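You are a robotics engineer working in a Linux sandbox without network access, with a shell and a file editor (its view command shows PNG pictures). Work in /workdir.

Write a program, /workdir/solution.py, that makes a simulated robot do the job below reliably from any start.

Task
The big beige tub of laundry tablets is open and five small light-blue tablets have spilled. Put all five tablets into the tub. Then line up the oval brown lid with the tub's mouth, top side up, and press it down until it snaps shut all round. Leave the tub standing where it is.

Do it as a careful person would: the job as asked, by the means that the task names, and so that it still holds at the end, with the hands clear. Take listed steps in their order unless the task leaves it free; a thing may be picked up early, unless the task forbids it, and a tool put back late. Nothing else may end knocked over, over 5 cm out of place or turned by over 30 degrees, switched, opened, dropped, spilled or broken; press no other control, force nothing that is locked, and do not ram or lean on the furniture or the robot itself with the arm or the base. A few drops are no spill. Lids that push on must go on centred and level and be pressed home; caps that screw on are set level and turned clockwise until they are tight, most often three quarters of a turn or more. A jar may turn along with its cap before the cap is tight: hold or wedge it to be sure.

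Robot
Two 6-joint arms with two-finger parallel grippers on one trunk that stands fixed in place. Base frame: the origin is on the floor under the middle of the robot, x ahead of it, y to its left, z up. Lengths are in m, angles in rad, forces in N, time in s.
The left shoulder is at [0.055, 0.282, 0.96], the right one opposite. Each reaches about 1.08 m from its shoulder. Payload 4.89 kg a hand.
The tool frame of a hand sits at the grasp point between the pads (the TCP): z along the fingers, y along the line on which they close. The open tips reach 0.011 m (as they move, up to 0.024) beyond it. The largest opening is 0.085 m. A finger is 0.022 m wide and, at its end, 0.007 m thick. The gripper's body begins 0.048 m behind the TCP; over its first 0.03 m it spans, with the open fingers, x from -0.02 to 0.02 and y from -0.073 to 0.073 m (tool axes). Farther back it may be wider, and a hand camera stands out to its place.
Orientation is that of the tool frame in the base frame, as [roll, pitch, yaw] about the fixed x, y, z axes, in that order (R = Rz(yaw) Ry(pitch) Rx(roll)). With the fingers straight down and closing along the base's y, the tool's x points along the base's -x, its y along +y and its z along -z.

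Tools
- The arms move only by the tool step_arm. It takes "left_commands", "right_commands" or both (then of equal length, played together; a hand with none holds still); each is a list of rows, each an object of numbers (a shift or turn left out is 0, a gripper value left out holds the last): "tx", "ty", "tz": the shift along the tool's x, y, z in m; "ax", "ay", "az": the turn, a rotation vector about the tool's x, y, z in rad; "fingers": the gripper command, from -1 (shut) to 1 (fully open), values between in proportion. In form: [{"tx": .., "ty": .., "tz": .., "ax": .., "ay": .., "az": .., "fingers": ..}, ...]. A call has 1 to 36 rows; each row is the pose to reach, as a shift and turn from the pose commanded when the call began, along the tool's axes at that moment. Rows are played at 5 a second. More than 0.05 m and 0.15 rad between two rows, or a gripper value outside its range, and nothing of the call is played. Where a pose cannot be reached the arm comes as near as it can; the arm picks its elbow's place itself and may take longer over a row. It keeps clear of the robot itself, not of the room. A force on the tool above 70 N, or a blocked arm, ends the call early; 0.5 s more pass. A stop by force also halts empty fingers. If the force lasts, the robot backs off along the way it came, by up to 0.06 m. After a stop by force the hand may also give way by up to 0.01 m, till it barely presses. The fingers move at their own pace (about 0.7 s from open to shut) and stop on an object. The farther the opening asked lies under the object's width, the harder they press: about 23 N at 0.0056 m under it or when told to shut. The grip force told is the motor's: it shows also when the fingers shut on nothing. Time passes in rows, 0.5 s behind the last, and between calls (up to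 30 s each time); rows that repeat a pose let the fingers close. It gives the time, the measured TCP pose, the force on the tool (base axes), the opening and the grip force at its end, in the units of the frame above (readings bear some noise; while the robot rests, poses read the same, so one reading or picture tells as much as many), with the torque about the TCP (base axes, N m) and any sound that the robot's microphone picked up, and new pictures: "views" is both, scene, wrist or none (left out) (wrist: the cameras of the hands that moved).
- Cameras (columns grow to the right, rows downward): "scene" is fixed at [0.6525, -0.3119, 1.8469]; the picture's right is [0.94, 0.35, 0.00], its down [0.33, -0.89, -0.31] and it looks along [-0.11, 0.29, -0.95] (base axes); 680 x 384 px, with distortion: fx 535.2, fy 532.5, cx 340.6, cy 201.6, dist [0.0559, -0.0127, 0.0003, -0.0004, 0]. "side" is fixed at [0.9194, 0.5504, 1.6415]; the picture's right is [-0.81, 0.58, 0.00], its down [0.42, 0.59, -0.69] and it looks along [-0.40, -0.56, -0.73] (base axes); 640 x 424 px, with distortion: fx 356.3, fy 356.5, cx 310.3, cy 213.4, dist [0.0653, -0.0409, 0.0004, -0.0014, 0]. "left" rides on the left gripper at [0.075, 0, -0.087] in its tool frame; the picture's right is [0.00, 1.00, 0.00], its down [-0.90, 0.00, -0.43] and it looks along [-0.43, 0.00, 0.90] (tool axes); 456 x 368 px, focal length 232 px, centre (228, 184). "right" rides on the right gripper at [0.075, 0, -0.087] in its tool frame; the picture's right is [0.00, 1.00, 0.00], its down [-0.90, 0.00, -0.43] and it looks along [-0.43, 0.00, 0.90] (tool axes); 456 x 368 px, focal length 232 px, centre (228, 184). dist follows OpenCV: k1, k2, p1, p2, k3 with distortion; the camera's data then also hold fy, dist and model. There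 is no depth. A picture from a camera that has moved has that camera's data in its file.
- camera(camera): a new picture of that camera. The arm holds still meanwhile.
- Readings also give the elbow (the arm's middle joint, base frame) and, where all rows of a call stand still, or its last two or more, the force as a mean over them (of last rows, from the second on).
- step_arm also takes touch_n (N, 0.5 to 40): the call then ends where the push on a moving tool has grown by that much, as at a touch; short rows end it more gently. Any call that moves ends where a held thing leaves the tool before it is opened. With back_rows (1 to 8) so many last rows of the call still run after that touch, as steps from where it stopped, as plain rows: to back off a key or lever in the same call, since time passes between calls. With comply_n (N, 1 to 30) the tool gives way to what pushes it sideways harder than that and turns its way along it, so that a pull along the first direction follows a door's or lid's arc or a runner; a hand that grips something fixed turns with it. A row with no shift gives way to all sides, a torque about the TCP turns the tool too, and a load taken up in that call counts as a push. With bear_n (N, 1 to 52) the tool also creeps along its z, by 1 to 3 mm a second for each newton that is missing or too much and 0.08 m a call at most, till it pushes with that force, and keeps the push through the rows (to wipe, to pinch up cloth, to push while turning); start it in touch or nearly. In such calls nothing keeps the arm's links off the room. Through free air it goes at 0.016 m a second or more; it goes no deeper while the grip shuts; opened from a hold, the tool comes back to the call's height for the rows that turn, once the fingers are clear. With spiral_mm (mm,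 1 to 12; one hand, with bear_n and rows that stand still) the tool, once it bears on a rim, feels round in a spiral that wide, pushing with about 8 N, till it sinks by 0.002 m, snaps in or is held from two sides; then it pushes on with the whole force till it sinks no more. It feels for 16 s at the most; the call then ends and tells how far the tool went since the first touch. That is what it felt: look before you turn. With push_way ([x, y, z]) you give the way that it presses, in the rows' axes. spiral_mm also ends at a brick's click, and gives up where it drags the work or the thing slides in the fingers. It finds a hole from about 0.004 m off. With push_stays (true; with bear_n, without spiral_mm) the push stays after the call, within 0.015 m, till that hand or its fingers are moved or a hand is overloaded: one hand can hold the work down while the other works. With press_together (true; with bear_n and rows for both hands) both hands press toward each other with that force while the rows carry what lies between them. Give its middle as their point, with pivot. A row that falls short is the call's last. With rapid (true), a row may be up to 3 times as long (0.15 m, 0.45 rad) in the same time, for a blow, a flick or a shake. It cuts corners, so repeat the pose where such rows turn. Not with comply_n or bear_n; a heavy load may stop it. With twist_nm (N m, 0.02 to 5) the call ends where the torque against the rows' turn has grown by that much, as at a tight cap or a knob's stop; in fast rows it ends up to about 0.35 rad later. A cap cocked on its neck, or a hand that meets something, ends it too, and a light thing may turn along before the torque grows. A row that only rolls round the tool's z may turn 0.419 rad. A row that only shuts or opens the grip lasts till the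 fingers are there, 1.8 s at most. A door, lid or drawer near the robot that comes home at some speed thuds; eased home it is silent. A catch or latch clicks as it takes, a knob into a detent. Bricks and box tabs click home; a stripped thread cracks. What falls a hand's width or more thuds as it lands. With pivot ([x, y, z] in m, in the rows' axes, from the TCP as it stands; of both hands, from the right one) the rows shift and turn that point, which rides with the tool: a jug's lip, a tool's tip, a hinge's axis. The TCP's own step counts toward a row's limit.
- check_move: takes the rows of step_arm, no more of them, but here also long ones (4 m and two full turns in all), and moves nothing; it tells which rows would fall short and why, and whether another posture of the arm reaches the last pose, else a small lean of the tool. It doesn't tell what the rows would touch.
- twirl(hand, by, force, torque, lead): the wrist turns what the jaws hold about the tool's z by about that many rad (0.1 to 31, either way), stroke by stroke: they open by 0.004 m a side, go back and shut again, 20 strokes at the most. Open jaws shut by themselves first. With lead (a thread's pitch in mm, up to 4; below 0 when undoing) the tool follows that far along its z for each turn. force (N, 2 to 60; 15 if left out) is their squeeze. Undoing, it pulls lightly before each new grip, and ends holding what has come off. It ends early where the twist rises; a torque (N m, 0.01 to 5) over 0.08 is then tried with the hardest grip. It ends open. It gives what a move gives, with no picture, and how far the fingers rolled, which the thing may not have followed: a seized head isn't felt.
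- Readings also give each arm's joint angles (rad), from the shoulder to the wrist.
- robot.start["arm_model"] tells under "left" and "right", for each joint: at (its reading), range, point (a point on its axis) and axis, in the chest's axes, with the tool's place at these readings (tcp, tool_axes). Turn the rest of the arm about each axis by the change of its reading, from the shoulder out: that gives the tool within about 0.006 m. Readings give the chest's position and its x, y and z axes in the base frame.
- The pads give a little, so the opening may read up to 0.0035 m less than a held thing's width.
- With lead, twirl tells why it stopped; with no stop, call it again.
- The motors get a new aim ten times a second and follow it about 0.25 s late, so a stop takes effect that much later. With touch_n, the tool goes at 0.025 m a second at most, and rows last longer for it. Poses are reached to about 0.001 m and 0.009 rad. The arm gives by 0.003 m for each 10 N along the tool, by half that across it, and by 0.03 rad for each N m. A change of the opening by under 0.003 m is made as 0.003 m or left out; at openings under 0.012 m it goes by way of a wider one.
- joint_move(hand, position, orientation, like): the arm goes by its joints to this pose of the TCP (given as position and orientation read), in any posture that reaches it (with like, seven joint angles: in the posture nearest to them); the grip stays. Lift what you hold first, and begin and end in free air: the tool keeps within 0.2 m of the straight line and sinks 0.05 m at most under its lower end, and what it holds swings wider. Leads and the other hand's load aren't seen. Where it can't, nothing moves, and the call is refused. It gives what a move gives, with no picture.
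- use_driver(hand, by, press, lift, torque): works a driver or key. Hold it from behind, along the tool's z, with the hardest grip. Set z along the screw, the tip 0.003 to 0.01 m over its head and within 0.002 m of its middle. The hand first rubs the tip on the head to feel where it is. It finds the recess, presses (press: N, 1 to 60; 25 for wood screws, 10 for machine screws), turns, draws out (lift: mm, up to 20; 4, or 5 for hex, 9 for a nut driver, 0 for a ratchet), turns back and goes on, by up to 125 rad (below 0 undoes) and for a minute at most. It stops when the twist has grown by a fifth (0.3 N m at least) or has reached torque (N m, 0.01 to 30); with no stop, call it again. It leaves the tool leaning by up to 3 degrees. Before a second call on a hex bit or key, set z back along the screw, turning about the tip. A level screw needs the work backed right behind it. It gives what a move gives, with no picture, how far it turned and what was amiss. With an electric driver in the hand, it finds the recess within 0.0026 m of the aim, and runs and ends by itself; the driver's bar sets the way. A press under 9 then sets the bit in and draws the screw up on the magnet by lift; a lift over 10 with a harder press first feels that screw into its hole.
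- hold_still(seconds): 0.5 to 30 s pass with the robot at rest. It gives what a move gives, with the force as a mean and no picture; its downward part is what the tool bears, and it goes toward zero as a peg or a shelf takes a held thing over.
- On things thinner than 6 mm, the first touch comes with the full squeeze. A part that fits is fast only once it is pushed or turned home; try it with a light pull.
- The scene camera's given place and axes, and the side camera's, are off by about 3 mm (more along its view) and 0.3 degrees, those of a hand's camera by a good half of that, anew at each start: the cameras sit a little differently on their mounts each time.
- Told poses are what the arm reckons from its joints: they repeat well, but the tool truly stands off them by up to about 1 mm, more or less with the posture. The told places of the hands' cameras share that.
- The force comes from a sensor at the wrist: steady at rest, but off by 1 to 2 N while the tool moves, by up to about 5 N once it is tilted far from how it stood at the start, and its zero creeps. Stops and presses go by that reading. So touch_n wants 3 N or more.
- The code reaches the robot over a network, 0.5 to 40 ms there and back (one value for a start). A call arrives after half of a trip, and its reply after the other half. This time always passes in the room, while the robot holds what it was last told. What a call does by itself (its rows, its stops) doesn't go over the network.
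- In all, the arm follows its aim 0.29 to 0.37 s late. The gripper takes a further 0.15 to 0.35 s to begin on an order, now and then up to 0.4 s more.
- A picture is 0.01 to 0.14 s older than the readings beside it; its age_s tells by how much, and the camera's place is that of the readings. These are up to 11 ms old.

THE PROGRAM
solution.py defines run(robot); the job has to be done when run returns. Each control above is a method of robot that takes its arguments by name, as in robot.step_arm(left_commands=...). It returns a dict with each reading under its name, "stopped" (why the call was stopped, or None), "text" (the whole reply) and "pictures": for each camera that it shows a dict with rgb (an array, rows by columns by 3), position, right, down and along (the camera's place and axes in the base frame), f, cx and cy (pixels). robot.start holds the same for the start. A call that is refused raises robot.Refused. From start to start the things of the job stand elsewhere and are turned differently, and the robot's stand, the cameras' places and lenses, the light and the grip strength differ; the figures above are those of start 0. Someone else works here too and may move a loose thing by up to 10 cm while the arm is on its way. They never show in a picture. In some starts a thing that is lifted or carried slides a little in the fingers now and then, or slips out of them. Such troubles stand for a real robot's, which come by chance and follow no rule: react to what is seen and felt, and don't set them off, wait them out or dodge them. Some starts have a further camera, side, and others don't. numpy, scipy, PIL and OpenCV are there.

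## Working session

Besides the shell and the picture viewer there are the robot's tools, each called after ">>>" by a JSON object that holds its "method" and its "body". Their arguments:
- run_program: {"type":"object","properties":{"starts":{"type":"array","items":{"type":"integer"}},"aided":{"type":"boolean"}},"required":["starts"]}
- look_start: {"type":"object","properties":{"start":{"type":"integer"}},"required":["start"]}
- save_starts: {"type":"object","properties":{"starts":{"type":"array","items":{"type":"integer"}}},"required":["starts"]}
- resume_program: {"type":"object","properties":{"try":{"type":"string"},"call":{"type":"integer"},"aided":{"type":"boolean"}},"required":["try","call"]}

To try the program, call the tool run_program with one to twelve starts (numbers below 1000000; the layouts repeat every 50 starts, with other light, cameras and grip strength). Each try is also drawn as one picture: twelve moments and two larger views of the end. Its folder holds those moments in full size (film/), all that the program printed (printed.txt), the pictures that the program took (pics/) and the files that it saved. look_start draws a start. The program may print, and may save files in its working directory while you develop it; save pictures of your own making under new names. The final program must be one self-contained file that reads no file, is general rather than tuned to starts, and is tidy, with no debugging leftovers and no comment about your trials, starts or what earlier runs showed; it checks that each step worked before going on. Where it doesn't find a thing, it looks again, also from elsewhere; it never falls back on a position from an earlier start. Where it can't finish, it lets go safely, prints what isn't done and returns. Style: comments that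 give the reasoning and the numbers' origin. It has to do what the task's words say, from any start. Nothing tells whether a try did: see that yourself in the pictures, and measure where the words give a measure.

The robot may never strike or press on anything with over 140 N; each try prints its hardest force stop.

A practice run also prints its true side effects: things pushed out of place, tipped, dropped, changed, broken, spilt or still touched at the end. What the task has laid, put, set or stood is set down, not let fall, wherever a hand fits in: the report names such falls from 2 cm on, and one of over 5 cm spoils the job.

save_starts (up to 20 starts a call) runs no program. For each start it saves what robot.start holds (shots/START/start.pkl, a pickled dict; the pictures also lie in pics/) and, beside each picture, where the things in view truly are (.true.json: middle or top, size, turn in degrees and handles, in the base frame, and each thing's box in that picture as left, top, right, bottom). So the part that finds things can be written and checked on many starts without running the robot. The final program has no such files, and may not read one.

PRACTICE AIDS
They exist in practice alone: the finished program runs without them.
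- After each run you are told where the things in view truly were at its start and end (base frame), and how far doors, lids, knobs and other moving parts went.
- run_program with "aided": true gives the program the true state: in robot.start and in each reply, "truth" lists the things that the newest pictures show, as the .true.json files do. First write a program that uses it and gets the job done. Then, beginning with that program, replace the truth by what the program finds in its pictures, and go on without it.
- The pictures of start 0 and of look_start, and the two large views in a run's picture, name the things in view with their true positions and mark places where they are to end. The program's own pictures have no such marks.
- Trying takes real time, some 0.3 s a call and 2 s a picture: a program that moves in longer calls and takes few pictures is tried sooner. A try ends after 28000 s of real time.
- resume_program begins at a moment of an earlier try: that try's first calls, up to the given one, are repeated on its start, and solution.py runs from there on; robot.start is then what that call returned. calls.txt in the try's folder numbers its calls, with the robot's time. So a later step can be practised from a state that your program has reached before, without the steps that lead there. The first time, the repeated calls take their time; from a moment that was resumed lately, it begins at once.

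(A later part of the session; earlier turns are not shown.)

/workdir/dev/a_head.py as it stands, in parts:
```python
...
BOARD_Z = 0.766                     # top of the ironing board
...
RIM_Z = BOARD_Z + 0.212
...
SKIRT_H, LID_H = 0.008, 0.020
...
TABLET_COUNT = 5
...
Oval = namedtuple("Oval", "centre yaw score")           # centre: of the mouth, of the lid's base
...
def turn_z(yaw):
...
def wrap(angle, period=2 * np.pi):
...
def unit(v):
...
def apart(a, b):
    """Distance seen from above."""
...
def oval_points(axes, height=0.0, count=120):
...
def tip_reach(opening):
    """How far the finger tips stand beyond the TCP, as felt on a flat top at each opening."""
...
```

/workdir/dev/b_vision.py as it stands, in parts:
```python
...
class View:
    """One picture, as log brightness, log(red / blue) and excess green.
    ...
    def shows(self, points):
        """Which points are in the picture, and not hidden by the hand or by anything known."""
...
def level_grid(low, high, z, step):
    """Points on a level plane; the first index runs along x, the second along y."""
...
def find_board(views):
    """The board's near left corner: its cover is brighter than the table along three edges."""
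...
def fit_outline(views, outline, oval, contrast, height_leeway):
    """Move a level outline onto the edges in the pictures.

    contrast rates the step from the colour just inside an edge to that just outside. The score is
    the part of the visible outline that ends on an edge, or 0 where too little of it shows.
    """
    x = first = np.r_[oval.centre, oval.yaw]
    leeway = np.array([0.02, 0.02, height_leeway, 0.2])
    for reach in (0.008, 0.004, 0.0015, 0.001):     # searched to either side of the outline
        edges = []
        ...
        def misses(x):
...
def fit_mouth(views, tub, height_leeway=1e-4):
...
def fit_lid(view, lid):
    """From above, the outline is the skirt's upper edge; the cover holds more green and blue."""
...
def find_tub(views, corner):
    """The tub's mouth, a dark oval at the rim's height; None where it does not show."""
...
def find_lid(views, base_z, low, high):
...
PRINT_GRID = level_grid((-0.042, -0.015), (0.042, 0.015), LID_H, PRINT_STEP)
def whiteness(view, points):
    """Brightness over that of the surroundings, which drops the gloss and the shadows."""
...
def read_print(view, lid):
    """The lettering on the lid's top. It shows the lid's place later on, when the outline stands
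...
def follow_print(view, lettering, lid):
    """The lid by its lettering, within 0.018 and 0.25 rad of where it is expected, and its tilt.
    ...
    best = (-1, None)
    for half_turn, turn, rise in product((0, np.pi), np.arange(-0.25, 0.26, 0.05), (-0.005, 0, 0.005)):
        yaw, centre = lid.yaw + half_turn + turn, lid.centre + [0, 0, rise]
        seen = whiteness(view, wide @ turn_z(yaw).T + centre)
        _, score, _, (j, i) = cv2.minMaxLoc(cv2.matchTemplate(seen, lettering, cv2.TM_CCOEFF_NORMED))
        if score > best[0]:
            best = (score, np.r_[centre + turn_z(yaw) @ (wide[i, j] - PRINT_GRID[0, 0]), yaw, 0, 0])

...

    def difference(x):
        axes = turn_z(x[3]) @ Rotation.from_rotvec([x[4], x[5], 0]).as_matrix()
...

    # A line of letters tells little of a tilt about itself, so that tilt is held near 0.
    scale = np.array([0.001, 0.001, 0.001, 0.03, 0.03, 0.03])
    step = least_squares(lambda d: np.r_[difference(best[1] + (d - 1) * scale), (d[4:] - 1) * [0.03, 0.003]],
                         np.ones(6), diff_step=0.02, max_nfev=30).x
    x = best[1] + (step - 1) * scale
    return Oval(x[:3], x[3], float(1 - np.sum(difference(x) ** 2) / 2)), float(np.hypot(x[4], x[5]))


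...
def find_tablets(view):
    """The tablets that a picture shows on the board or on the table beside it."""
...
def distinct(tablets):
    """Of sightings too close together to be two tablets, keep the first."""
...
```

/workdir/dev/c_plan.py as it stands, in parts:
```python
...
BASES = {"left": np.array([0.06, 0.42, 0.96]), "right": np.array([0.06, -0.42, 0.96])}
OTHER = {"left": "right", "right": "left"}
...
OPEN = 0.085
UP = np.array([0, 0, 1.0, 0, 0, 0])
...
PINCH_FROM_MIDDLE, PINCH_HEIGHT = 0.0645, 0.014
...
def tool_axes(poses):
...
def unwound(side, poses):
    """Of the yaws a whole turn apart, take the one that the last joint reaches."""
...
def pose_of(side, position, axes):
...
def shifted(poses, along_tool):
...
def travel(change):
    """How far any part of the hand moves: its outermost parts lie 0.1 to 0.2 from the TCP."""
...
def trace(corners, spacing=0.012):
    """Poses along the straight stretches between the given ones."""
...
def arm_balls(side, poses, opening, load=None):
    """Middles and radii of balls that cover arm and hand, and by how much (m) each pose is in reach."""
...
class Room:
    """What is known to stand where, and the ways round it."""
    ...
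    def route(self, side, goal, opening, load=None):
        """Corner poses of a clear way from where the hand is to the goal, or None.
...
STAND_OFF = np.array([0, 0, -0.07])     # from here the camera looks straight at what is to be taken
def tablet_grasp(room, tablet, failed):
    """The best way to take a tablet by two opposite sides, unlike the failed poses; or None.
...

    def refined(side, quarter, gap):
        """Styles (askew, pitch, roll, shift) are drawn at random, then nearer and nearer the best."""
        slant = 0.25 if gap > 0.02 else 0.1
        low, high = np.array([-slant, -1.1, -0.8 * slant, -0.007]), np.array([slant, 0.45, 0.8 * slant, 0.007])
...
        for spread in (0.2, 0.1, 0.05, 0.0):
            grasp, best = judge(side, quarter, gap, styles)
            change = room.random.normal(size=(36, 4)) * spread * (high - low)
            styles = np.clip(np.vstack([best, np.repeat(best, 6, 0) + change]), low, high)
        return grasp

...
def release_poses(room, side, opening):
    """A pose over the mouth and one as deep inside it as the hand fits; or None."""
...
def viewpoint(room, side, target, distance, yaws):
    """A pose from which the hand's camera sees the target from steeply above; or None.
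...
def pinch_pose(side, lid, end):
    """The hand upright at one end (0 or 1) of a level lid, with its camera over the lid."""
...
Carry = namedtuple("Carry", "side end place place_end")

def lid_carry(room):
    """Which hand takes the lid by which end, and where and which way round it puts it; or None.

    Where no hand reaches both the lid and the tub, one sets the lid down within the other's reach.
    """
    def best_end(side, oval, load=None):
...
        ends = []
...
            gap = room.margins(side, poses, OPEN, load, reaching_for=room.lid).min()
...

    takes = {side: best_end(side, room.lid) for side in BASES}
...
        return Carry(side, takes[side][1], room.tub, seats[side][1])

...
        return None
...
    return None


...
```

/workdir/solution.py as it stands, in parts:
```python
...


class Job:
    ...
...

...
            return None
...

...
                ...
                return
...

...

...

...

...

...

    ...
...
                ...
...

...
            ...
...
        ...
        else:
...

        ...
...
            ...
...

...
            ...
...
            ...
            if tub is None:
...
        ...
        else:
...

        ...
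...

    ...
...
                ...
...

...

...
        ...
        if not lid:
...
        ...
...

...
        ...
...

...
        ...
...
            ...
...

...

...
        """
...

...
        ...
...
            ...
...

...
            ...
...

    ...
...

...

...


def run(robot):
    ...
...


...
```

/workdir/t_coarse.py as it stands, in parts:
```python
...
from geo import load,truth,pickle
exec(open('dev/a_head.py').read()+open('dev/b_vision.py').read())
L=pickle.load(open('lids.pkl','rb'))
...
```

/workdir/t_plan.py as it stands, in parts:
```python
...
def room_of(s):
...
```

```bash
cd /workdir && python - <<'EOF'
s=open('dev/b_vision.py').read()
a=s.index("    def difference(x):"); b=s.index("    # A line of letters")
s=s[:a]+'''    shown = view.shows(PRINT_GRID @ turn_z(best[1][3]).T + best[1][:3])
    shown = cv2.erode(shown.astype(np.uint8), np.ones((15, 15))) > 0
    if shown.mean() < 0.4:
        return lid._replace(score=0.0), 0.0

    def difference(x):
        axes = turn_z(x[3]) @ Rotation.from_rotvec([x[4], x[5], 0]).as_matrix()
        seen, known = whiteness(view, PRINT_GRID @ axes.T + x[:3])[shown].astype(float), lettering[shown]
        return unit(seen - seen.mean()) - unit(known - known.mean())

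'''+s[b:]
open('dev/b_vision.py','w').write(s)

s=open('dev/c_plan.py').read()
s=s.replace('''    def refined(side, quarter, gap):
        """Styles (askew, pitch, roll, shift) are drawn at random, then nearer and nearer the best."""
        slant = 0.25 if gap > 0.02 else 0.1
        low, high = np.array([-slant, -1.1, -0.8 * slant, -0.007]), np.array([slant, 0.45, 0.8 * slant, 0.007])
        styles = room.random.uniform(low, high, (80, 4))
''','''    def refined(side, quarter, gap):
        """Styles (askew, pitch, roll, shift) are drawn at random, then nearer and nearer the best."""
        slant = 0.25 if gap > 0.02 else 0.1
        low, high = np.array([-slant, -1.1, -0.8 * slant, -0.007]), np.array([slant, 0.45, 0.8 * slant, 0.007])
        now = room.arms[side].pose
        present = [wrap(now[3] - tablet.yaw - quarter * np.pi / 2), *now[4:] @ turn_z(now[3])[:2, :2], 0]
        styles = np.vstack([np.clip(present, low, high), room.random.uniform(low, high, (80, 4))])
''')
a=s.index("def lid_carry(")
s=s[:a]+'''def lid_carry(room):
    """Which hand takes the lid by which end, and where and which way round it puts it; or None.

    Where no hand reaches both the lid and the tub, one sets the lid down within the other's reach.
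    """
    def best_end(side, oval, load=None):
        """How much reach and room are to spare at the better end of the oval, and that end."""
        ends = []
        for end in (0, 1):
            pose = pinch_pose(side, oval, end)
            poses = pose + np.outer([0.015, 0.028], UP)
            gap = room.margins(side, poses, OPEN, load, reaching_for=room.lid).min()
            spare = min(arm_balls(side, poses, OPEN)[2].min(), 3 * gap - 0.009 * (gap > 0), 0.035)
            ends.append((spare, -travel(pose - room.arms[side].pose), end))
        return max(ends)[::2]

    takes = {side: best_end(side, room.lid) for side in BASES}
    seats = {side: best_end(side, room.tub) for side in BASES}
    side = max(reversed(BASES), key=lambda side: min(takes[side][0], seats[side][0]))
    if min(takes[side][0], seats[side][0]) > 0:
        return Carry(side, takes[side][1], room.tub, seats[side][1])

    seater = max(BASES, key=lambda side: seats[side][0])
    helper = OTHER[seater]
    if seats[seater][0] < 0 or takes[helper][0] < 0:
        return None
    places = level_grid(room.corner + [0.09, -0.6], room.corner + [0.24, -0.1], BOARD_Z, 0.03).reshape(-1, 3)
    for centre in sorted(places, key=lambda place: apart(place, room.lid.centre)):
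        for yaw in (np.pi / 2, np.pi / 4, 0, -np.pi / 4):
            place = Oval(centre, yaw, 1.0)
            spare, end = best_end(helper, place, "lid")
            if spare > 0.02 and best_end(seater, place)[0] > 0.02:
                return Carry(helper, takes[helper][1], place, end)
    return None
'''
open('dev/c_plan.py','w').write(s)
EOF
cat > dev/d_arm.py <<'EOF'


# ------------------------------------------------------------------------------------------------
# Moving
# ------------------------------------------------------------------------------------------------
class Hitch(Exception):
    """A step went wrong in a way that a new look and a new try may mend."""


class Arm:
    """One arm and its last readings."""

    def __init__(self, robot, side):
        self.robot, self.side = robot, side
        self.load = None        # "tablet" or "lid" while the fingers hold one
        self.heard = []         # the sounds since this was last emptied
        self.note(robot.start)

    def note(self, reply):
        self.axes = Rotation.from_euler("xyz", reply[f"{self.side}_orientation"]).as_matrix()
        self.pose = pose_of(self.side, np.array(reply[f"{self.side}_position"]), self.axes)
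        self.opening = reply[f"{self.side}_grip_width"]
        self.squeeze = reply[f"{self.side}_grip_force"]
        self.force = np.array(reply[f"{self.side}_ft_force"])
        self.heard += [line for line in reply["text"].splitlines() if line.startswith("heard")]

    def step(self, rows, **options):
        """Play rows and tell whether they were stopped. A lost load is a hitch."""
        reply = self.robot.step_arm(**{f"{self.side}_commands": rows}, **options)
        self.note(reply)
        if self.load and "left the tool" in (reply["stopped"] or ""):
            self.lose_load()
        return reply["stopped"] is not None

    def lose_load(self):
        load, self.load = self.load, None
        raise Hitch(f"the {load} slipped out of the fingers")

    def play(self, poses, **options):
        """One row for each pose, in as many calls as that takes; tells whether they were stopped."""
        for first in range(0, len(poses), 35):
            part = poses[first:first + 35]
            shifts = (part[:, :3] - self.pose[:3]) @ self.axes
            turns = Rotation.from_matrix(self.axes.T @ tool_axes(part)).as_rotvec()
            rows = [dict(zip(("tx", "ty", "tz", "ax", "ay", "az"), map(float, row)))
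                    for row in np.hstack([shifts, turns])]
            if self.step(rows + rows[-1:], **options):      # the repeat lets the arm catch up
                return True
        return False

    def pace(self, poses, strides):
        """Pick the rows' poses from a dense trace; a row goes one stride, or turns by 3.2 rad a metre."""
        change = np.diff(poses, axis=0)
        turn = np.abs(change[:, 3]) + np.linalg.norm(change[:, 4:], axis=1)
        rows = np.r_[0, np.cumsum(np.maximum(np.linalg.norm(change[:, :3], axis=1), turn / 3.2) / strides)]
        marks = np.linspace(0, rows[-1], 2 + int(rows[-1]))[1:]
        return np.column_stack([np.interp(marks, rows, column) for column in poses.T])

    def slide(self, *corners, stride=0.012, **options):
        """Go straight from corner to corner; tells whether a force stopped that."""
        return self.play(self.pace(trace([self.pose, *corners], 0.004), stride), **options)

    def go(self, room, goal):
        """Go round the things in the room; slowly where they are near, since rows cut corners."""
        corners = room.route(self.side, goal, self.opening, self.load)
        if corners is None:
            raise Hitch(f"the {self.side} arm has no clear way")
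        poses = trace(corners, 0.005)
        margins = room.margins(self.side, poses[1:], self.opening, self.load)
        strides = np.clip(0.004 + 0.6 * margins, 0.008, 0.025 if self.load == "lid" else 0.04)
        if self.play(self.pace(poses, strides)) or travel(self.pose - goal) > 0.012:
            raise Hitch(f"the {self.side} arm was held up on its way")

    def settle(self, goal):
        """Take out the last millimetre by which a move misses."""
        for _ in range(3):
            if np.linalg.norm(self.pose[:3] - goal[:3]) < 0.0006:
                return
            self.slide(goal)

    def grip(self, opening):
        self.step([{"fingers": float(np.clip(2 * opening / OPEN - 1, -1, 1))}] * 2)

    def holds(self, width):
        """Whether the fingers squeeze something that wide; the pads give by up to 0.0035."""
        return self.squeeze > 5 and width - 0.005 < self.opening < width + 0.006
EOF
cat > dev/e_job.py <<'EOF'


# ------------------------------------------------------------------------------------------------
# The job
# ------------------------------------------------------------------------------------------------
# Resting here, high above everything, the hands are out of each other's way and see the board.
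REST = {"left": np.array([0.40, 0.40, 1.22, 0, 0, 0]), "right": np.array([0.40, -0.36, 1.22, 0, 0, 0])}
CENTRED = 0.002         # a lid nearer than this to the mouth's middle settles on the rim by itself
HARDEST_PRESS = 55      # a push fit takes up to 45; the robot stops at 70


class Unfinished(Exception):
    """The job cannot be brought to its end."""


class Job:
    def __init__(self, robot):
        self.robot = robot
        self.arms = {side: Arm(robot, side) for side in BASES}
        self.room = None
        self.in_tub = 0
        self.failed_grasps = []
        self.taken_at = None        # the pose at which the present load was taken
        self.lettering = None
        self.lid_shut = False

    # ---- looking ---------------------------------------------------------------------------------
    def view(self, camera):
        arm = self.arms.get(camera)
        view = View(self.robot.camera(camera=camera)["pictures"][camera], arm and (arm.pose[:3], arm.axes, arm.opening))
        return view.place(self.room.corner, self.room.tub) if self.room else view

    def all_views(self):
        return [self.view(camera) for camera in self.robot.start["pictures"]]

    def rest(self, arm):
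        if travel(arm.pose - REST[arm.side]) > 0.02:
            arm.go(self.room, REST[arm.side])
        if arm.opening < OPEN - 0.003:
            arm.grip(OPEN)

    def use(self, side):
        """The arm on that side, once the other one is out of its way."""
        self.rest(self.arms[OTHER[side]])
        return self.arms[side]

    def look_at(self, side, target, distance, yaws=np.arange(12) * np.pi / 6):
        """A picture of the target from that hand, or None where it cannot get a view."""
        arm = self.use(side)
        pose = viewpoint(self.room, side, target, distance, yaws)
        if pose is None:
            return None
        if arm.opening < OPEN - 0.003:
            arm.grip(OPEN)
        arm.go(self.room, pose)
        return self.view(side)

    def find_room(self):
        """Board and tub. Until they are known, the hands stay at their resting height."""
        for ahead, inward in ((0, 0), (0.2, 0.12), (0.3, 0), (-0.08, 0.15)):
            for side, arm in self.arms.items():
                arm.slide(REST[side] + [ahead, -np.sign(BASES[side][1]) * inward, 0, 0, 0, 0], stride=0.04)
            views = self.all_views()
            corner = find_board(views)
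            tub = corner is not None and find_tub([view.place(corner) for view in views], corner)
            if tub:
                self.room = Room(self.arms, corner, tub)
                self.note_things(views)
                return
        raise Unfinished("the open tub is nowhere to be seen")

    def note_things(self, views):
        """Lid and loose tablets, roughly, from wide views."""
        room = self.room
        views = [view.place(room.corner, room.tub) for view in views]
        sightings = [tablet for view in views for tablet in find_tablets(view)]
        room.tablets = distinct(sorted(sightings, key=lambda tablet: -tablet.score))
        lids = [find_lid(views, BOARD_Z, room.corner + [0.0, -0.9], room.corner + [0.34, 0.0])]
        room.lid = max(filter(None, lids), key=lambda lid: lid.score, default=None)

    def survey(self):
        """Look over everything afresh, with the hands out of the way."""
        for arm in self.arms.values():
            self.rest(arm)
        views = self.all_views()
        tub = find_tub([view.place(self.room.corner) for view in views], self.room.corner)
        if tub and (apart(tub.centre, self.room.tub.centre) > 0.01 or abs(wrap(tub.yaw - self.room.tub.yaw, np.pi)) > 0.2):
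            self.room.tub = tub
        self.note_things(views)

    def note_tablets(self, view):
        """A near view replaces what was known of the tablets in it, and adds those farther off."""
        def plain_to_see(tablet):
            return (np.linalg.norm(tablet.centre - view.position) < 0.3
                    and view.shows(tablet.centre + oval_points((0.015, 0.015), count=6)).all())

        seen = find_tablets(view)
        self.room.tablets = distinct([tablet for tablet in seen if plain_to_see(tablet)]
                                     + [tablet for tablet in self.room.tablets if not plain_to_see(tablet)] + seen)

    def search_tablets(self):
        """Look all round the tub and along the board's edges from close by, till a tablet shows."""
        room = self.room
        places = [room.tub.centre[:2] + offset for offset in ((0, 0.2), (0.14, 0), (-0.14, 0), (0, -0.17))]
        places += [room.corner + offset for offset in ((0.05, 0), (0.33, 0), (0.36, -0.2), (0.1, -0.65))]
        for place in places:
            for side in sorted(BASES, key=lambda side: apart(place, BASES[side])):
                view = self.look_at(side, np.r_[place, BOARD_Z], 0.33)
                if view:
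                    self.note_tablets(view)
                    break
            if room.tablets:
                return

    # ---- tablets ---------------------------------------------------------------------------------
    def gather_tablets(self):
        for _ in range(4 * TABLET_COUNT):
            if self.in_tub >= TABLET_COUNT:
                return
            try:
                if not self.room.tablets:
                    self.survey()
                if not self.room.tablets:
                    self.search_tablets()
                if not self.room.tablets:
                    return
                self.put_in_tub(self.take_tablet())
            except Hitch as hitch:
                self.recover(hitch)

    def next_tablet(self):
        """Of the surest sightings, the one farthest from the tub: that frees the way to the others."""
        room = self.room
        surest = sorted(room.tablets, key=lambda tablet: -tablet.score)[:TABLET_COUNT - self.in_tub]
        others = [tablet for tablet in room.tablets if all(tablet is not sure for sure in surest)]
        for tablet in sorted(surest, key=lambda tablet: -apart(tablet.centre, room.tub.centre)) + others:
            grasp = tablet_grasp(room, tablet, self.failed_grasps)
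            if grasp:
                return tablet, grasp
        raise Hitch("no hand can get at a tablet")

    def take_tablet(self):
        """Close in on a tablet, looking again at each stop; gives the arm that holds it."""
        room = self.room
        tablet, grasp = self.next_tablet()
        for _ in range(3):
            arm = self.use(grasp.side)
            if abs(arm.opening - grasp.opening) > 0.003:
                arm.grip(grasp.opening)
            arm.go(room, shifted(grasp.pose, STAND_OFF))
            view = self.view(arm.side)
            self.note_tablets(view)
            near = [seen for seen in room.tablets if apart(seen.centre, tablet.centre) < 0.13]
            if not near:
                raise Hitch("a tablet is not where it was seen")
            tablet = min(near, key=lambda seen: apart(seen.centre, tablet.centre))
            grasp = tablet_grasp(room, tablet, self.failed_grasps)
            if grasp is None:
                raise Hitch("no hand can get at a tablet")
            if grasp.side == arm.side and travel(shifted(grasp.pose, STAND_OFF) - arm.pose) < 0.03:
                break
        else:
            raise Hitch("a tablet does not keep its place")

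        if abs(arm.opening - grasp.opening) > 0.003:
            arm.grip(grasp.opening)
        self.failed_grasps.append(grasp.pose)       # until it has proved good
        if arm.slide(shifted(grasp.pose, 0.8 * STAND_OFF), grasp.pose, touch_n=6):
            raise Hitch("the hand met something on its way to a tablet")
        arm.grip(grasp.width - 0.008)
        if not arm.holds(grasp.width):
            arm.grip(grasp.opening)
            raise Hitch("the fingers missed a tablet")
        self.failed_grasps.pop()
        room.tablets = [other for other in room.tablets if other is not tablet]
        arm.load, self.taken_at = "tablet", grasp.pose
        arm.slide(grasp.pose + 0.006 * UP, shifted(grasp.pose, STAND_OFF) + 0.006 * UP)
        return arm

    def put_in_tub(self, arm):
        """Check the mouth from just above it, then let the tablet go as deep down as the hand fits."""
        room, width = self.room, arm.opening
        release = width + 0.012
        for _ in range(3):
            poses = release_poses(room, arm.side, release)
            if poses is None:
                raise Hitch(f"the {arm.side} hand cannot get into the tub")
            arm.go(room, poses[0])
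            view = self.view(arm.side)
            tub = fit_mouth([view], room.tub)
            if tub.score < 0.5:
                views = [view, self.view("scene"), self.view(OTHER[arm.side])]
                tub = find_tub([view.place(room.corner) for view in views], room.corner)
            if tub is None:
                raise Hitch("the tub's mouth does not show")
            room.tub, before = tub, room.tub
            if tub.score >= 0.5 and apart(tub.centre, before.centre) < 0.012:
                break
        else:
            raise Hitch("the tub does not keep its place")

        poses = release_poses(room, arm.side, release)
        if poses is None or arm.slide(*poses, touch_n=5):
            raise Hitch("the hand does not go into the tub freely")
        if not arm.holds(width):
            arm.lose_load()
        arm.load = None
        arm.grip(release)
        self.in_tub += 1
        arm.slide(poses[0], stride=0.02)

    # ---- lid -------------------------------------------------------------------------------------
    def close_tub(self):
        for _ in range(8):
            try:
                if self.room.lid is None:
                    raise Hitch("the lid is not to be seen")
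                arm = self.fit_lid_on()
                if arm:
                    self.press_lid(arm)
                    return
            except Hitch as hitch:
                self.recover(hitch)

    def measure_mouth(self, side, yaw):
        """The hand that is to place the lid looks at the mouth turned as it will be then, so
        that its camera's error is the same in both measurements and drops out."""
        room = self.room
        view = self.look_at(side, room.tub.centre, 0.17, [yaw])
        tub = view and fit_mouth([view], fit_mouth([view], room.tub), 0.002)
        if not tub or tub.score < 0.6:
            raise Hitch("the tub's mouth does not show")
        room.tub = tub

    def measure_lid(self, side, yaw):
        """The lid where it lies; tells whether that is about where it was expected."""
        room, expected = self.room, self.room.lid
        view = self.look_at(side, expected.centre + [0, 0, SKIRT_H], 0.17, [yaw])
        lid = view and find_lid([view], expected.centre[2], expected.centre[:2] - 0.11, expected.centre[:2] + 0.11)
        if not lid:
            raise Hitch("the lid is not where it was seen")
        lid = lid._replace(yaw=expected.yaw + wrap(lid.yaw - expected.yaw, np.pi))
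        if apart(lid.centre, expected.centre) > 0.015 or abs(lid.yaw - expected.yaw) > 0.25:
            room.lid = lid
            return False
        lid = fit_lid(view, lid)
        if lid.score < 0.5:
            raise Hitch("the lid does not lie flat")
        self.lettering = read_print(view, lid)
        room.lid = lid._replace(centre=np.r_[lid.centre[:2], expected.centre[2]])
        return True

    def see_lid(self, arm, expected):
        lid, tilt = follow_print(self.view(arm.side), self.lettering, expected)
        if lid.score < 0.7 or tilt > 0.1:
            raise Hitch("the lid is not level where it should be")
        return lid._replace(yaw=expected.yaw + wrap(lid.yaw - expected.yaw, np.pi))

    def pinch_lid(self, arm, end):
        """Come down where the lid is narrower, slide in, and pinch. The width tells the depth:
        nearer the end the lid would squirt out, farther in the fingers do not fit."""
        room = self.room
        pinch = pinch_pose(arm.side, room.lid, end)
        outside = shifted(pinch, [-0.004, 0, 0])
        arm.go(room, outside + 0.028 * UP)
        if arm.slide(outside, touch_n=5):
            raise Hitch("a finger came down on the lid")
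        for _ in range(3):
            arm.slide(pinch, stride=0.003)
            arm.settle(pinch)
            arm.grip(0.071)
            if arm.squeeze > 5 and arm.opening > 0.0772:
                arm.load, self.taken_at, room.lid = "lid", pinch, None
                return
            short = (0.0795 - arm.opening) / 1.6    # the lid widens by 1.6 mm for each mm inward
            arm.grip(OPEN)
            pinch = shifted(pinch, [short, 0, 0])
        raise Hitch("the fingers get no hold of the lid")

    def lay_lid(self, arm, place, end):
        """Line the lid up by the picture, lower it to 0.003 over the place, and let go.

        The pinch holds no push from below, so the lid is not pressed on while it is held.
        """
        seat = pinch_pose(arm.side, place, end) + 0.003 * UP
        arm.go(self.room, seat + 0.022 * UP)
        for above in (0.006, 0.0):
            held = self.see_lid(arm, Oval(shifted(arm.pose, [PINCH_FROM_MIDDLE, 0, PINCH_HEIGHT])[:3], arm.pose[3], 1))
            turn = wrap(place.yaw - held.yaw, np.pi)
            goal = np.r_[place.centre + turn_z(turn) @ (arm.pose[:3] - held.centre), arm.pose[3] + turn, 0, 0]
            goal[2] = seat[2] + above
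            arm.slide(goal, stride=0.004)
        arm.settle(goal)
        if not arm.holds(0.079):
            arm.lose_load()
        arm.load = None
        arm.grip(OPEN)
        self.room.lid = place._replace(centre=place.centre + [0, 0, 0.002 * (place is self.room.tub)])
        arm.slide(goal + 0.025 * UP, stride=0.006)

    def fit_lid_on(self):
        """Bring the lid onto the rim. Gives the arm that saw it lie centred there, else None."""
        room = self.room
        carry = lid_carry(room)
        if carry is None:
            raise Hitch("no hand can bring the lid to the tub")
        arm, to_tub = self.arms[carry.side], carry.place is room.tub
        seat_yaw = pinch_pose(arm.side, carry.place, carry.place_end)[3]
        if to_tub:
            self.measure_mouth(arm.side, seat_yaw)
        if not self.measure_lid(arm.side, pinch_pose(arm.side, room.lid, carry.end)[3]):
            return None
        self.pinch_lid(arm, carry.end)
        arm.slide(self.taken_at + 0.025 * UP, stride=0.006)
        self.lay_lid(arm, room.tub if to_tub else carry.place, carry.place_end)
        if not to_tub:
            return None
        for _ in range(4):
            arm.go(room, viewpoint(room, arm.side, room.tub.centre, 0.17, [seat_yaw]))
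            room.lid = self.see_lid(arm, room.lid)
            if apart(room.lid.centre, room.tub.centre) < CENTRED:
                return arm
            room.lid.centre[2] = RIM_Z
            self.pinch_lid(arm, carry.place_end)
            arm.slide(self.taken_at + 0.01 * UP, stride=0.004)
            self.lay_lid(arm, room.tub, carry.place_end)
        raise Hitch("the lid does not come to lie centred")

    def press_lid(self, arm):
        """Press the middle with shut fingers till the lid snaps, then each end as hard."""
        room = self.room
        arm.grip(0)
        arm.heard = []
        force = HARDEST_PRESS
        for along in (0, 0.036, -0.036):
            top = np.r_[room.tub.centre[:2], RIM_Z + LID_H] + turn_z(room.tub.yaw) @ [along, 0, 0]
            over = press_pose(room, arm.side, top)
            arm.go(room, over)
            idle = arm.force[2]
            while arm.force[2] - idle < force and arm.pose[2] > over[2] - 0.022:
                deep = 0.002 if arm.force[2] - idle > 2 or arm.pose[2] < over[2] - 0.009 else 0.009
                arm.play(arm.pose - np.outer([0.5, 1], deep * UP))
                if along == 0 and any("snap" in sound for sound in arm.heard):
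                    force = min(arm.force[2] - idle + 1, force)
                    self.lid_shut = True
                    break
            arm.slide(over + 0.015 * UP, stride=0.006)
            if not self.lid_shut:
                raise Hitch("the lid does not snap")

    # ---- trouble and end -------------------------------------------------------------------------
    def let_go(self):
        """Put a load back where it came from, and back each low hand off along its fingers."""
        for arm in self.arms.values():
            if arm.load:
                load, arm.load = arm.load, None
                arm.go(self.room, shifted(self.taken_at, 0.4 * STAND_OFF))
                arm.slide(self.taken_at + 0.002 * UP, touch_n=5)
                arm.grip(OPEN if load == "lid" else arm.opening + 0.012)
            if arm.pose[2] < RIM_Z + 0.045 and self.room.margins(arm.side, arm.pose[None], arm.opening)[0] < 0.02:
                arm.slide(shifted(arm.pose, 0.8 * STAND_OFF))

    def recover(self, hitch):
        print(f"Trying again: {hitch}.")
        self.let_go()
        self.survey()

    def report(self):
        if self.in_tub < TABLET_COUNT:
            print(f"Not done: only {self.in_tub} of {TABLET_COUNT} tablets are known to be in the tub.")
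        if not self.lid_shut:
            print("Not done: the lid is not shut.")


def run(robot):
    job = Job(robot)
    try:
        job.find_room()
        job.gather_tablets()
        job.close_tub()
        for arm in job.arms.values():
            job.rest(arm)
    except (Unfinished, Hitch, robot.Refused) as trouble:
        print(f"Stopped: {trouble}.")
    job.report()
EOF
cat >> dev/c_plan.py <<'EOF'


def press_pose(room, side, point):
    """Shut fingers with their tips 0.014 over the point, leaning only as far as the reach demands."""
    leans = np.outer([0, 0.08, 0.16, 0.26, 0.38, 0.5], unit(point[:2] - BASES[side][:2]))
    poses = np.array([[*point + [0, 0, 0.014], room.arms[side].pose[3], *lean] for lean in leans])
    poses = unwound(side, shifted(poses, [0, 0, -tip_reach(0)]))
    return poses[np.argmax(arm_balls(side, poses + 0.015 * UP, 0)[2] > 0.008)]
EOF
cat > dev/z_trace.py <<'EOF'


# ======== development trace (not part of the program) ========
import time as _t
def _f(x):
    if isinstance(x, Oval): return 'O(%s y%.1f s%.2f)' % (None if x.centre is None else np.round(x.centre, 4).tolist(), np.degrees(x.yaw), x.score)
    if isinstance(x, Tablet): return 'T(%s y%.0f h%d s%.2f)' % (np.round(x.centre, 3).tolist()[:2], np.degrees(x.yaw), x.size[2] * 1000, x.score)
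    if isinstance(x, Grasp): return 'G(%s m%.3f %s o%.3f w%.3f)' % (x.side, x.merit, np.round(x.pose, 3).tolist(), x.opening, x.width)
    if isinstance(x, np.ndarray): return str(np.round(x, 4).tolist())
    if isinstance(x, (list, tuple)): return '[' + ', '.join(map(_f, x)) + ']'
    if isinstance(x, float): return '%.3f' % x
    return str(x)
_LOG = open('trace.txt', 'w')
_N = [0]
def _p(*a): print(*a, file=_LOG, flush=True)
def _wrap(name):
    fn = globals()[name]
    def w(*a, **k):
        t = _t.process_time(); r = fn(*a, **k); _p('   ', name, _f(r), '%.1fs' % (_t.process_time() - t)); return r
    globals()[name] = w
for _n in 'find_board find_tub find_lid fit_mouth fit_lid follow_print find_tablets tablet_grasp lid_carry'.split(): _wrap(_n)
def _wrapm(name):
    fn = getattr(Job, name)
    def w(self, *a, **k):
        _p('>', name, *[str(x) for x in a if isinstance(x, (str, Exception))]); return fn(self, *a, **k)
    setattr(Job, name, w)
for _n in [n for n in vars(Job) if not n.startswith('_') and n not in ('view', 'all_views', 'rest', 'use', 'note_tablets', 'next_tablet', 'report') and callable(vars(Job)[n])]: _wrapm(_n)
class _Robot:
    def __init__(s, r): s.r = r; s.start = r.start; s.Refused = r.Refused
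    def __getattr__(s, n): return getattr(s.r, n)
    def camera(s, camera):
        _N[0] += 1; _p('  #%d pic' % _N[0], camera); return s.r.camera(camera=camera)
    def step_arm(s, **k):
        _N[0] += 1; r = s.r.step_arm(**k)
        for h in ('left', 'right'):
            if h + '_commands' in k:
                p = pose_of(h, np.array(r[h + '_position']), Rotation.from_euler('xyz', r[h + '_orientation']).as_matrix())
                _p('  #%d t%.0f' % (_N[0], r['clock']), h[0], 'n%d' % len(k[h + '_commands']), _f(p[:3]), np.degrees(p[3:]).round(1).tolist(), 'F', r[h + '_ft_force'], 'w', r[h + '_grip_width'], r[h + '_grip_force'], (r['stopped'] or '')[:110],
                   *[l[:160] for l in r['text'].splitlines() if not l.startswith(('left_', 'right_', 'clock', 'chest', 'left joints', 'right joints', 'stopped'))])
        return r
_run = run
def run(robot):
    _run(_Robot(robot)); _p('end')
EOF
cat > build.sh <<'EOF'
#!/bin/bash
cd /workdir; cat dev/a_head.py dev/b_vision.py dev/c_plan.py dev/d_arm.py dev/e_job.py > solution.py
[ "$1" = final ] || cat dev/z_trace.py >> solution.py
python -m py_compile solution.py && wc -l solution.py
EOF
chmod +x build.sh; ./build.sh
cat > t_lid.py <<'EOF'
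from t_plan import *
for s in range(50):
    r=room_of(s); r.tablets=[]; t0=time.time(); c=lid_carry(r)
    if c is None: print(s,None); continue
    y=pinch_pose(c.side,c.place,c.place_end)[3]; y0=pinch_pose(c.side,r.lid,c.end)[3]
    v=viewpoint(r,c.side,c.place.centre,0.17,[y]); v0=viewpoint(r,c.side,r.lid.centre,0.17,[y0])
    lid=r.lid; r.lid=None; r.arms[c.side].pose=pinch_pose(c.side,lid,c.end)+0.025*UP
    w=r.route(c.side,pinch_pose(c.side,c.place,c.place_end)+0.025*UP,0.079,'lid')
    print(s,c.side[0],'tub' if c.place is r.tub else c.place[:2],round(np.degrees(y0)),round(np.degrees(y)),[None if x is None else round(np.degrees(np.hypot(*x[4:]))) for x in(v0,v)],w is not None,'%.1f'%(time.time()-t0),end=' | ')
EOF
python t_lid.py; python t_fine2.py | tail -10
```

```text
1318 solution.py
0 r tub -90 -89 [0, 0] True 0.2 | 1 r tub -90 -125 [0, 0] True 0.2 | 2 r tub -90 -88 [0, 0] True 0.2 | 3 r tub -90 -90 [0, 0] True 0.2 | 4 r tub -90 157 [0, 5] True 0.3 | 5 l tub 90 -176 [0, 0] True 0.3 | 6 r tub -90 158 [0, 0] True 0.2 | 7 r tub -90 -105 [0, 0] True 0.2 | 8 r (array([ 0.69 , -0.262,  0.766]), 1.5707963267948966) -90 -90 [0, 0] True 0.1 | 9 r tub -90 -90 [0, 0] True 0.2 | 10 r tub -90 -5 [0, 0] True 0.2 | 11 r (array([ 0.74 , -0.212,  0.766]), 1.5707963267948966) -90 -90 [0, 0] True 0.1 | 12 r (array([ 0.74 , -0.212,  0.766]), 1.5707963267948966) -90 -90 [0, 0] True 0.1 | 13 r tub -90 -76 [0, 0] True 0.2 | 14 r tub -90 -90 [0, 0] True 0.2 | 15 r tub -90 6 [0, 0] True 0.2 | 16 r tub -90 -63 [0, 0] True 0.2 | 17 r tub -90 -10 [0, 0] True 0.2 | 18 r tub -90 -3 [0, 0] True 0.2 | 19 r tub -90 12 [0, 0] True 0.2 | 20 r tub -90 -88 [0, 0] True 0.2 | 21 r tub -90 177 [0, 0] True 0.2 | 22 l tub 90 65 [0, 0] True 0.2 | 23 l tub 90 118 [0, 0] True 0.2 | 24 r tub -90 -90 [0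, 0] True 0.2 | 25 r tub -90 -64 [0, 0] True 0.2 | 26 r tub -90 -105 [0, 0] True 0.2 | 27 r tub -90 -28 [0, 0] True 0.2 | 28 r tub -90 -97 [0, 0] True 0.2 | 29 r tub -90 -2 [0, 0] True 0.2 | 30 r tub -90 175 [0, 0] True 0.3 | 31 r tub -90 -87 [0, 0] True 0.2 | 32 r tub -90 181 [0, 0] True 0.3 | 33 r tub -90 -45 [0, 0] True 0.2 | 34 r tub -90 0 [0, 0] True 0.2 | 35 r tub -90 -90 [0, 0] True 0.2 | 36 r tub -90 -51 [0, 0] True 0.2 | 37 r tub -90 -57 [0, 0] True 0.2 | 38 r tub -90 -90 [0, 0] True 0.2 | 39 r tub -90 170 [0, 5] True 0.3 | 40 r tub -90 -73 [0, 0] True 0.2 | 41 r tub -90 -103 [0, 0] True 0.2 | 42 r tub -90 -105 [0, 0] True 0.2 | 43 l tub 90 132 [0, 0] True 0.2 | 44 r tub -90 -131 [0, 0] True 0.2 | 45 r tub -90 -78 [0, 0] True 0.2 | 46 r tub -90 2 [0, 0] True 0.2 | 47 r tub -90 15 [0, 0] True 0.2 | 48 r tub -90 -16 [0, 0] True 0.2 | 49 r tub -90 154 [0, 0] True 0.3 | 49 [ 0.6212 -0.0882  1.0301] [ 0.6221 -0.0243  1.0134] 90.7 0.96 2.7 0.21
49 [ 0.6212 -0.0882  1.0301] [ 0.6219 -0.0243  1.0133] 90.7 0.95 2.0 0.2
51 [ 0.6209 -0.0893  1.0006] [ 0.6216 -0.0254  0.984 ] 90.7 0.96 2.2 0.23
51 [ 0.6209 -0.0893  1.0006] [ 0.6218 -0.0253  0.984 ] 90.8 0.95 2.7 0.21
56 [ 0.6209 -0.0893  0.9951] [ 0.6216 -0.0246  0.9786] 90.9 0.96 2.9 0.21
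56 [ 0.6209 -0.0893  0.9951] [ 0.6214 -0.0248  0.9784] 91.0 0.96 2.1 0.21
58 [ 0.6202 -0.0894  1.0507] [ 0.6214 -0.025   0.9782] 91.0 0.98 1.6 0.19
58 [ 0.6202 -0.0894  1.0507] [ 0.6214 -0.025   0.9782] 91.0 0.98 1.7 0.2
91 [ 0.6189 -0.0244  1.0782] [ 0.6204 -0.0258  0.9767] 91.0 0.99 0.6 0.23
91 [ 0.6189 -0.0244  1.0782] [ 0.6205 -0.0258  0.9768] 91.1 0.99 0.6 0.21
```

>>> {"method": "run_program", "body": {"starts": [0,1]}}

```text
start 0: the program ran to its end; ended at 299 s after 149 calls; force stops 0; side effects: none; picture: runs/011_start0/film.png
truly, at the start (base frame, m): laundry tablet middle [0.817, 0.263, 0.775], turned -114.0 degrees; laundry tablet tub middle [0.62, -0.024, 0.872], turned 91.0 degrees; laundry tablet middle [0.695, 0.197, 0.775], turned 148.0 degrees; laundry tablet middle [0.669, 0.276, 0.775], turned 91.0 degrees; laundry tablet middle [0.834, 0.05, 0.775], turned 40.0 degrees; laundry tablet middle [0.632, 0.156, 0.775], turned 103.0 degrees
truly, at the end (base frame, m): laundry tablet tub middle [0.623, -0.022, 0.872], turned 85.0 degrees; laundry tablet middle [0.591, -0.014, 0.779], turned 173.0 degrees; laundry tablet middle [0.629, -0.026, 0.779], turned 167.0 degrees; laundry tablet middle [0.637, -0.024, 0.797], turned 71.0 degrees
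truly, parts that move: contact plate of the iron dock slides from 0 (shut) to 4 (open) mm: -0 at the start, -0 to -0 on the way, -0 at the end; iron dial turns from 0 (shut) to 180 (open) degrees: 180 at the start, 180 to 180 on the way, 180 at the end; top desk drawer slides from 0 (shut) to 400 (open) mm: 0 at the start, 0 to 0 on the way, 0 at the end; relay flag of the iron dock slides from 0 (shut) to 3 (open) mm: -0 at the start, -0 to -0 on the way, -0 at the end; clothes peg jaw turns from 0 (shut) to 18 (open) degrees: -0 at the start, -0 to -0 on the way, -0 at the end; wide desk drawer slides from 0 (shut) to 400 (open) mm: 0 at the start, 0 to 0 on the way, 0 at the end; clothes peg jaw turns from 0 (shut) to 18 (open) degrees: -0 at the start, -0 to -0 on the way, -0 at the end; clothes peg jaw turns from 0 (shut) to 18 (open) degrees: -0 at the start, -0 to -0 on the way, -0 at the end
Trying again: the fingers get no hold of the lid.
Trying again: the lid slipped out of the fingers.
Trying again: the lid is not where it was seen.
Trying again: the lid is not where it was seen.
Trying again: the lid is not where it was seen.
Trying again: the lid is not where it was seen.
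Trying again: the lid is not where it was seen.
Trying again: the lid is not where it was seen.
Not done: the lid is not shut.

start 1: the program ran to its end; ended at 244 s after 120 calls; force stops 0; side effects: none; picture: runs/011_start1/film.png
truly, at the start (base frame, m): laundry tablet middle [0.727, 0.174, 0.775], turned 3.0 degrees; laundry tablet tub middle [0.792, -0.052, 0.872], turned -125.0 degrees; laundry tablet middle [0.815, 0.146, 0.775], turned -141.0 degrees; laundry tablet middle [0.62, 0.244, 0.775], turned -124.0 degrees; laundry tablet middle [0.629, 0.03, 0.775], turned -25.0 degrees; laundry tablet middle [0.624, 0.125, 0.775], turned 89.0 degrees
truly, at the end (base frame, m): laundry tablet tub middle [0.793, -0.052, 0.872], turned -125.0 degrees; laundry tablet middle [0.76, -0.073, 0.789], turned 93.0 degrees
truly, parts that move: top desk drawer slides from 0 (shut) to 400 (open) mm: 0 at the start, 0 to 0 on the way, 0 at the end; contact plate of the iron dock slides from 0 (shut) to 4 (open) mm: -0 at the start, -0 to -0 on the way, -0 at the end; iron dial turns from 0 (shut) to 180 (open) degrees: 180 at the start, 180 to 180 on the way, 180 at the end; iron box lid turns from 0 (shut) to 110 (open) degrees: 100 at the start, 100 to 100 on the way, 100 at the end; iron box flap turns from 0 (shut) to 150 (open) degrees: 11.9 at the start, 11.9 to 11.9 on the way, 11.9 at the end; clothes peg jaw turns from 0 (shut) to 18 (open) degrees: -0 at the start, -0 to -0 on the way, -0 at the end; clothes peg jaw turns from 0 (shut) to 18 (open) degrees: -0 at the start, -0 to -0 on the way, -0 at the end; wide desk drawer slides from 0 (shut) to 400 (open) mm: 0 at the start, 0 to 0 on the way, 0 at the end
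Trying again: no hand can bring the lid to the tub.
```

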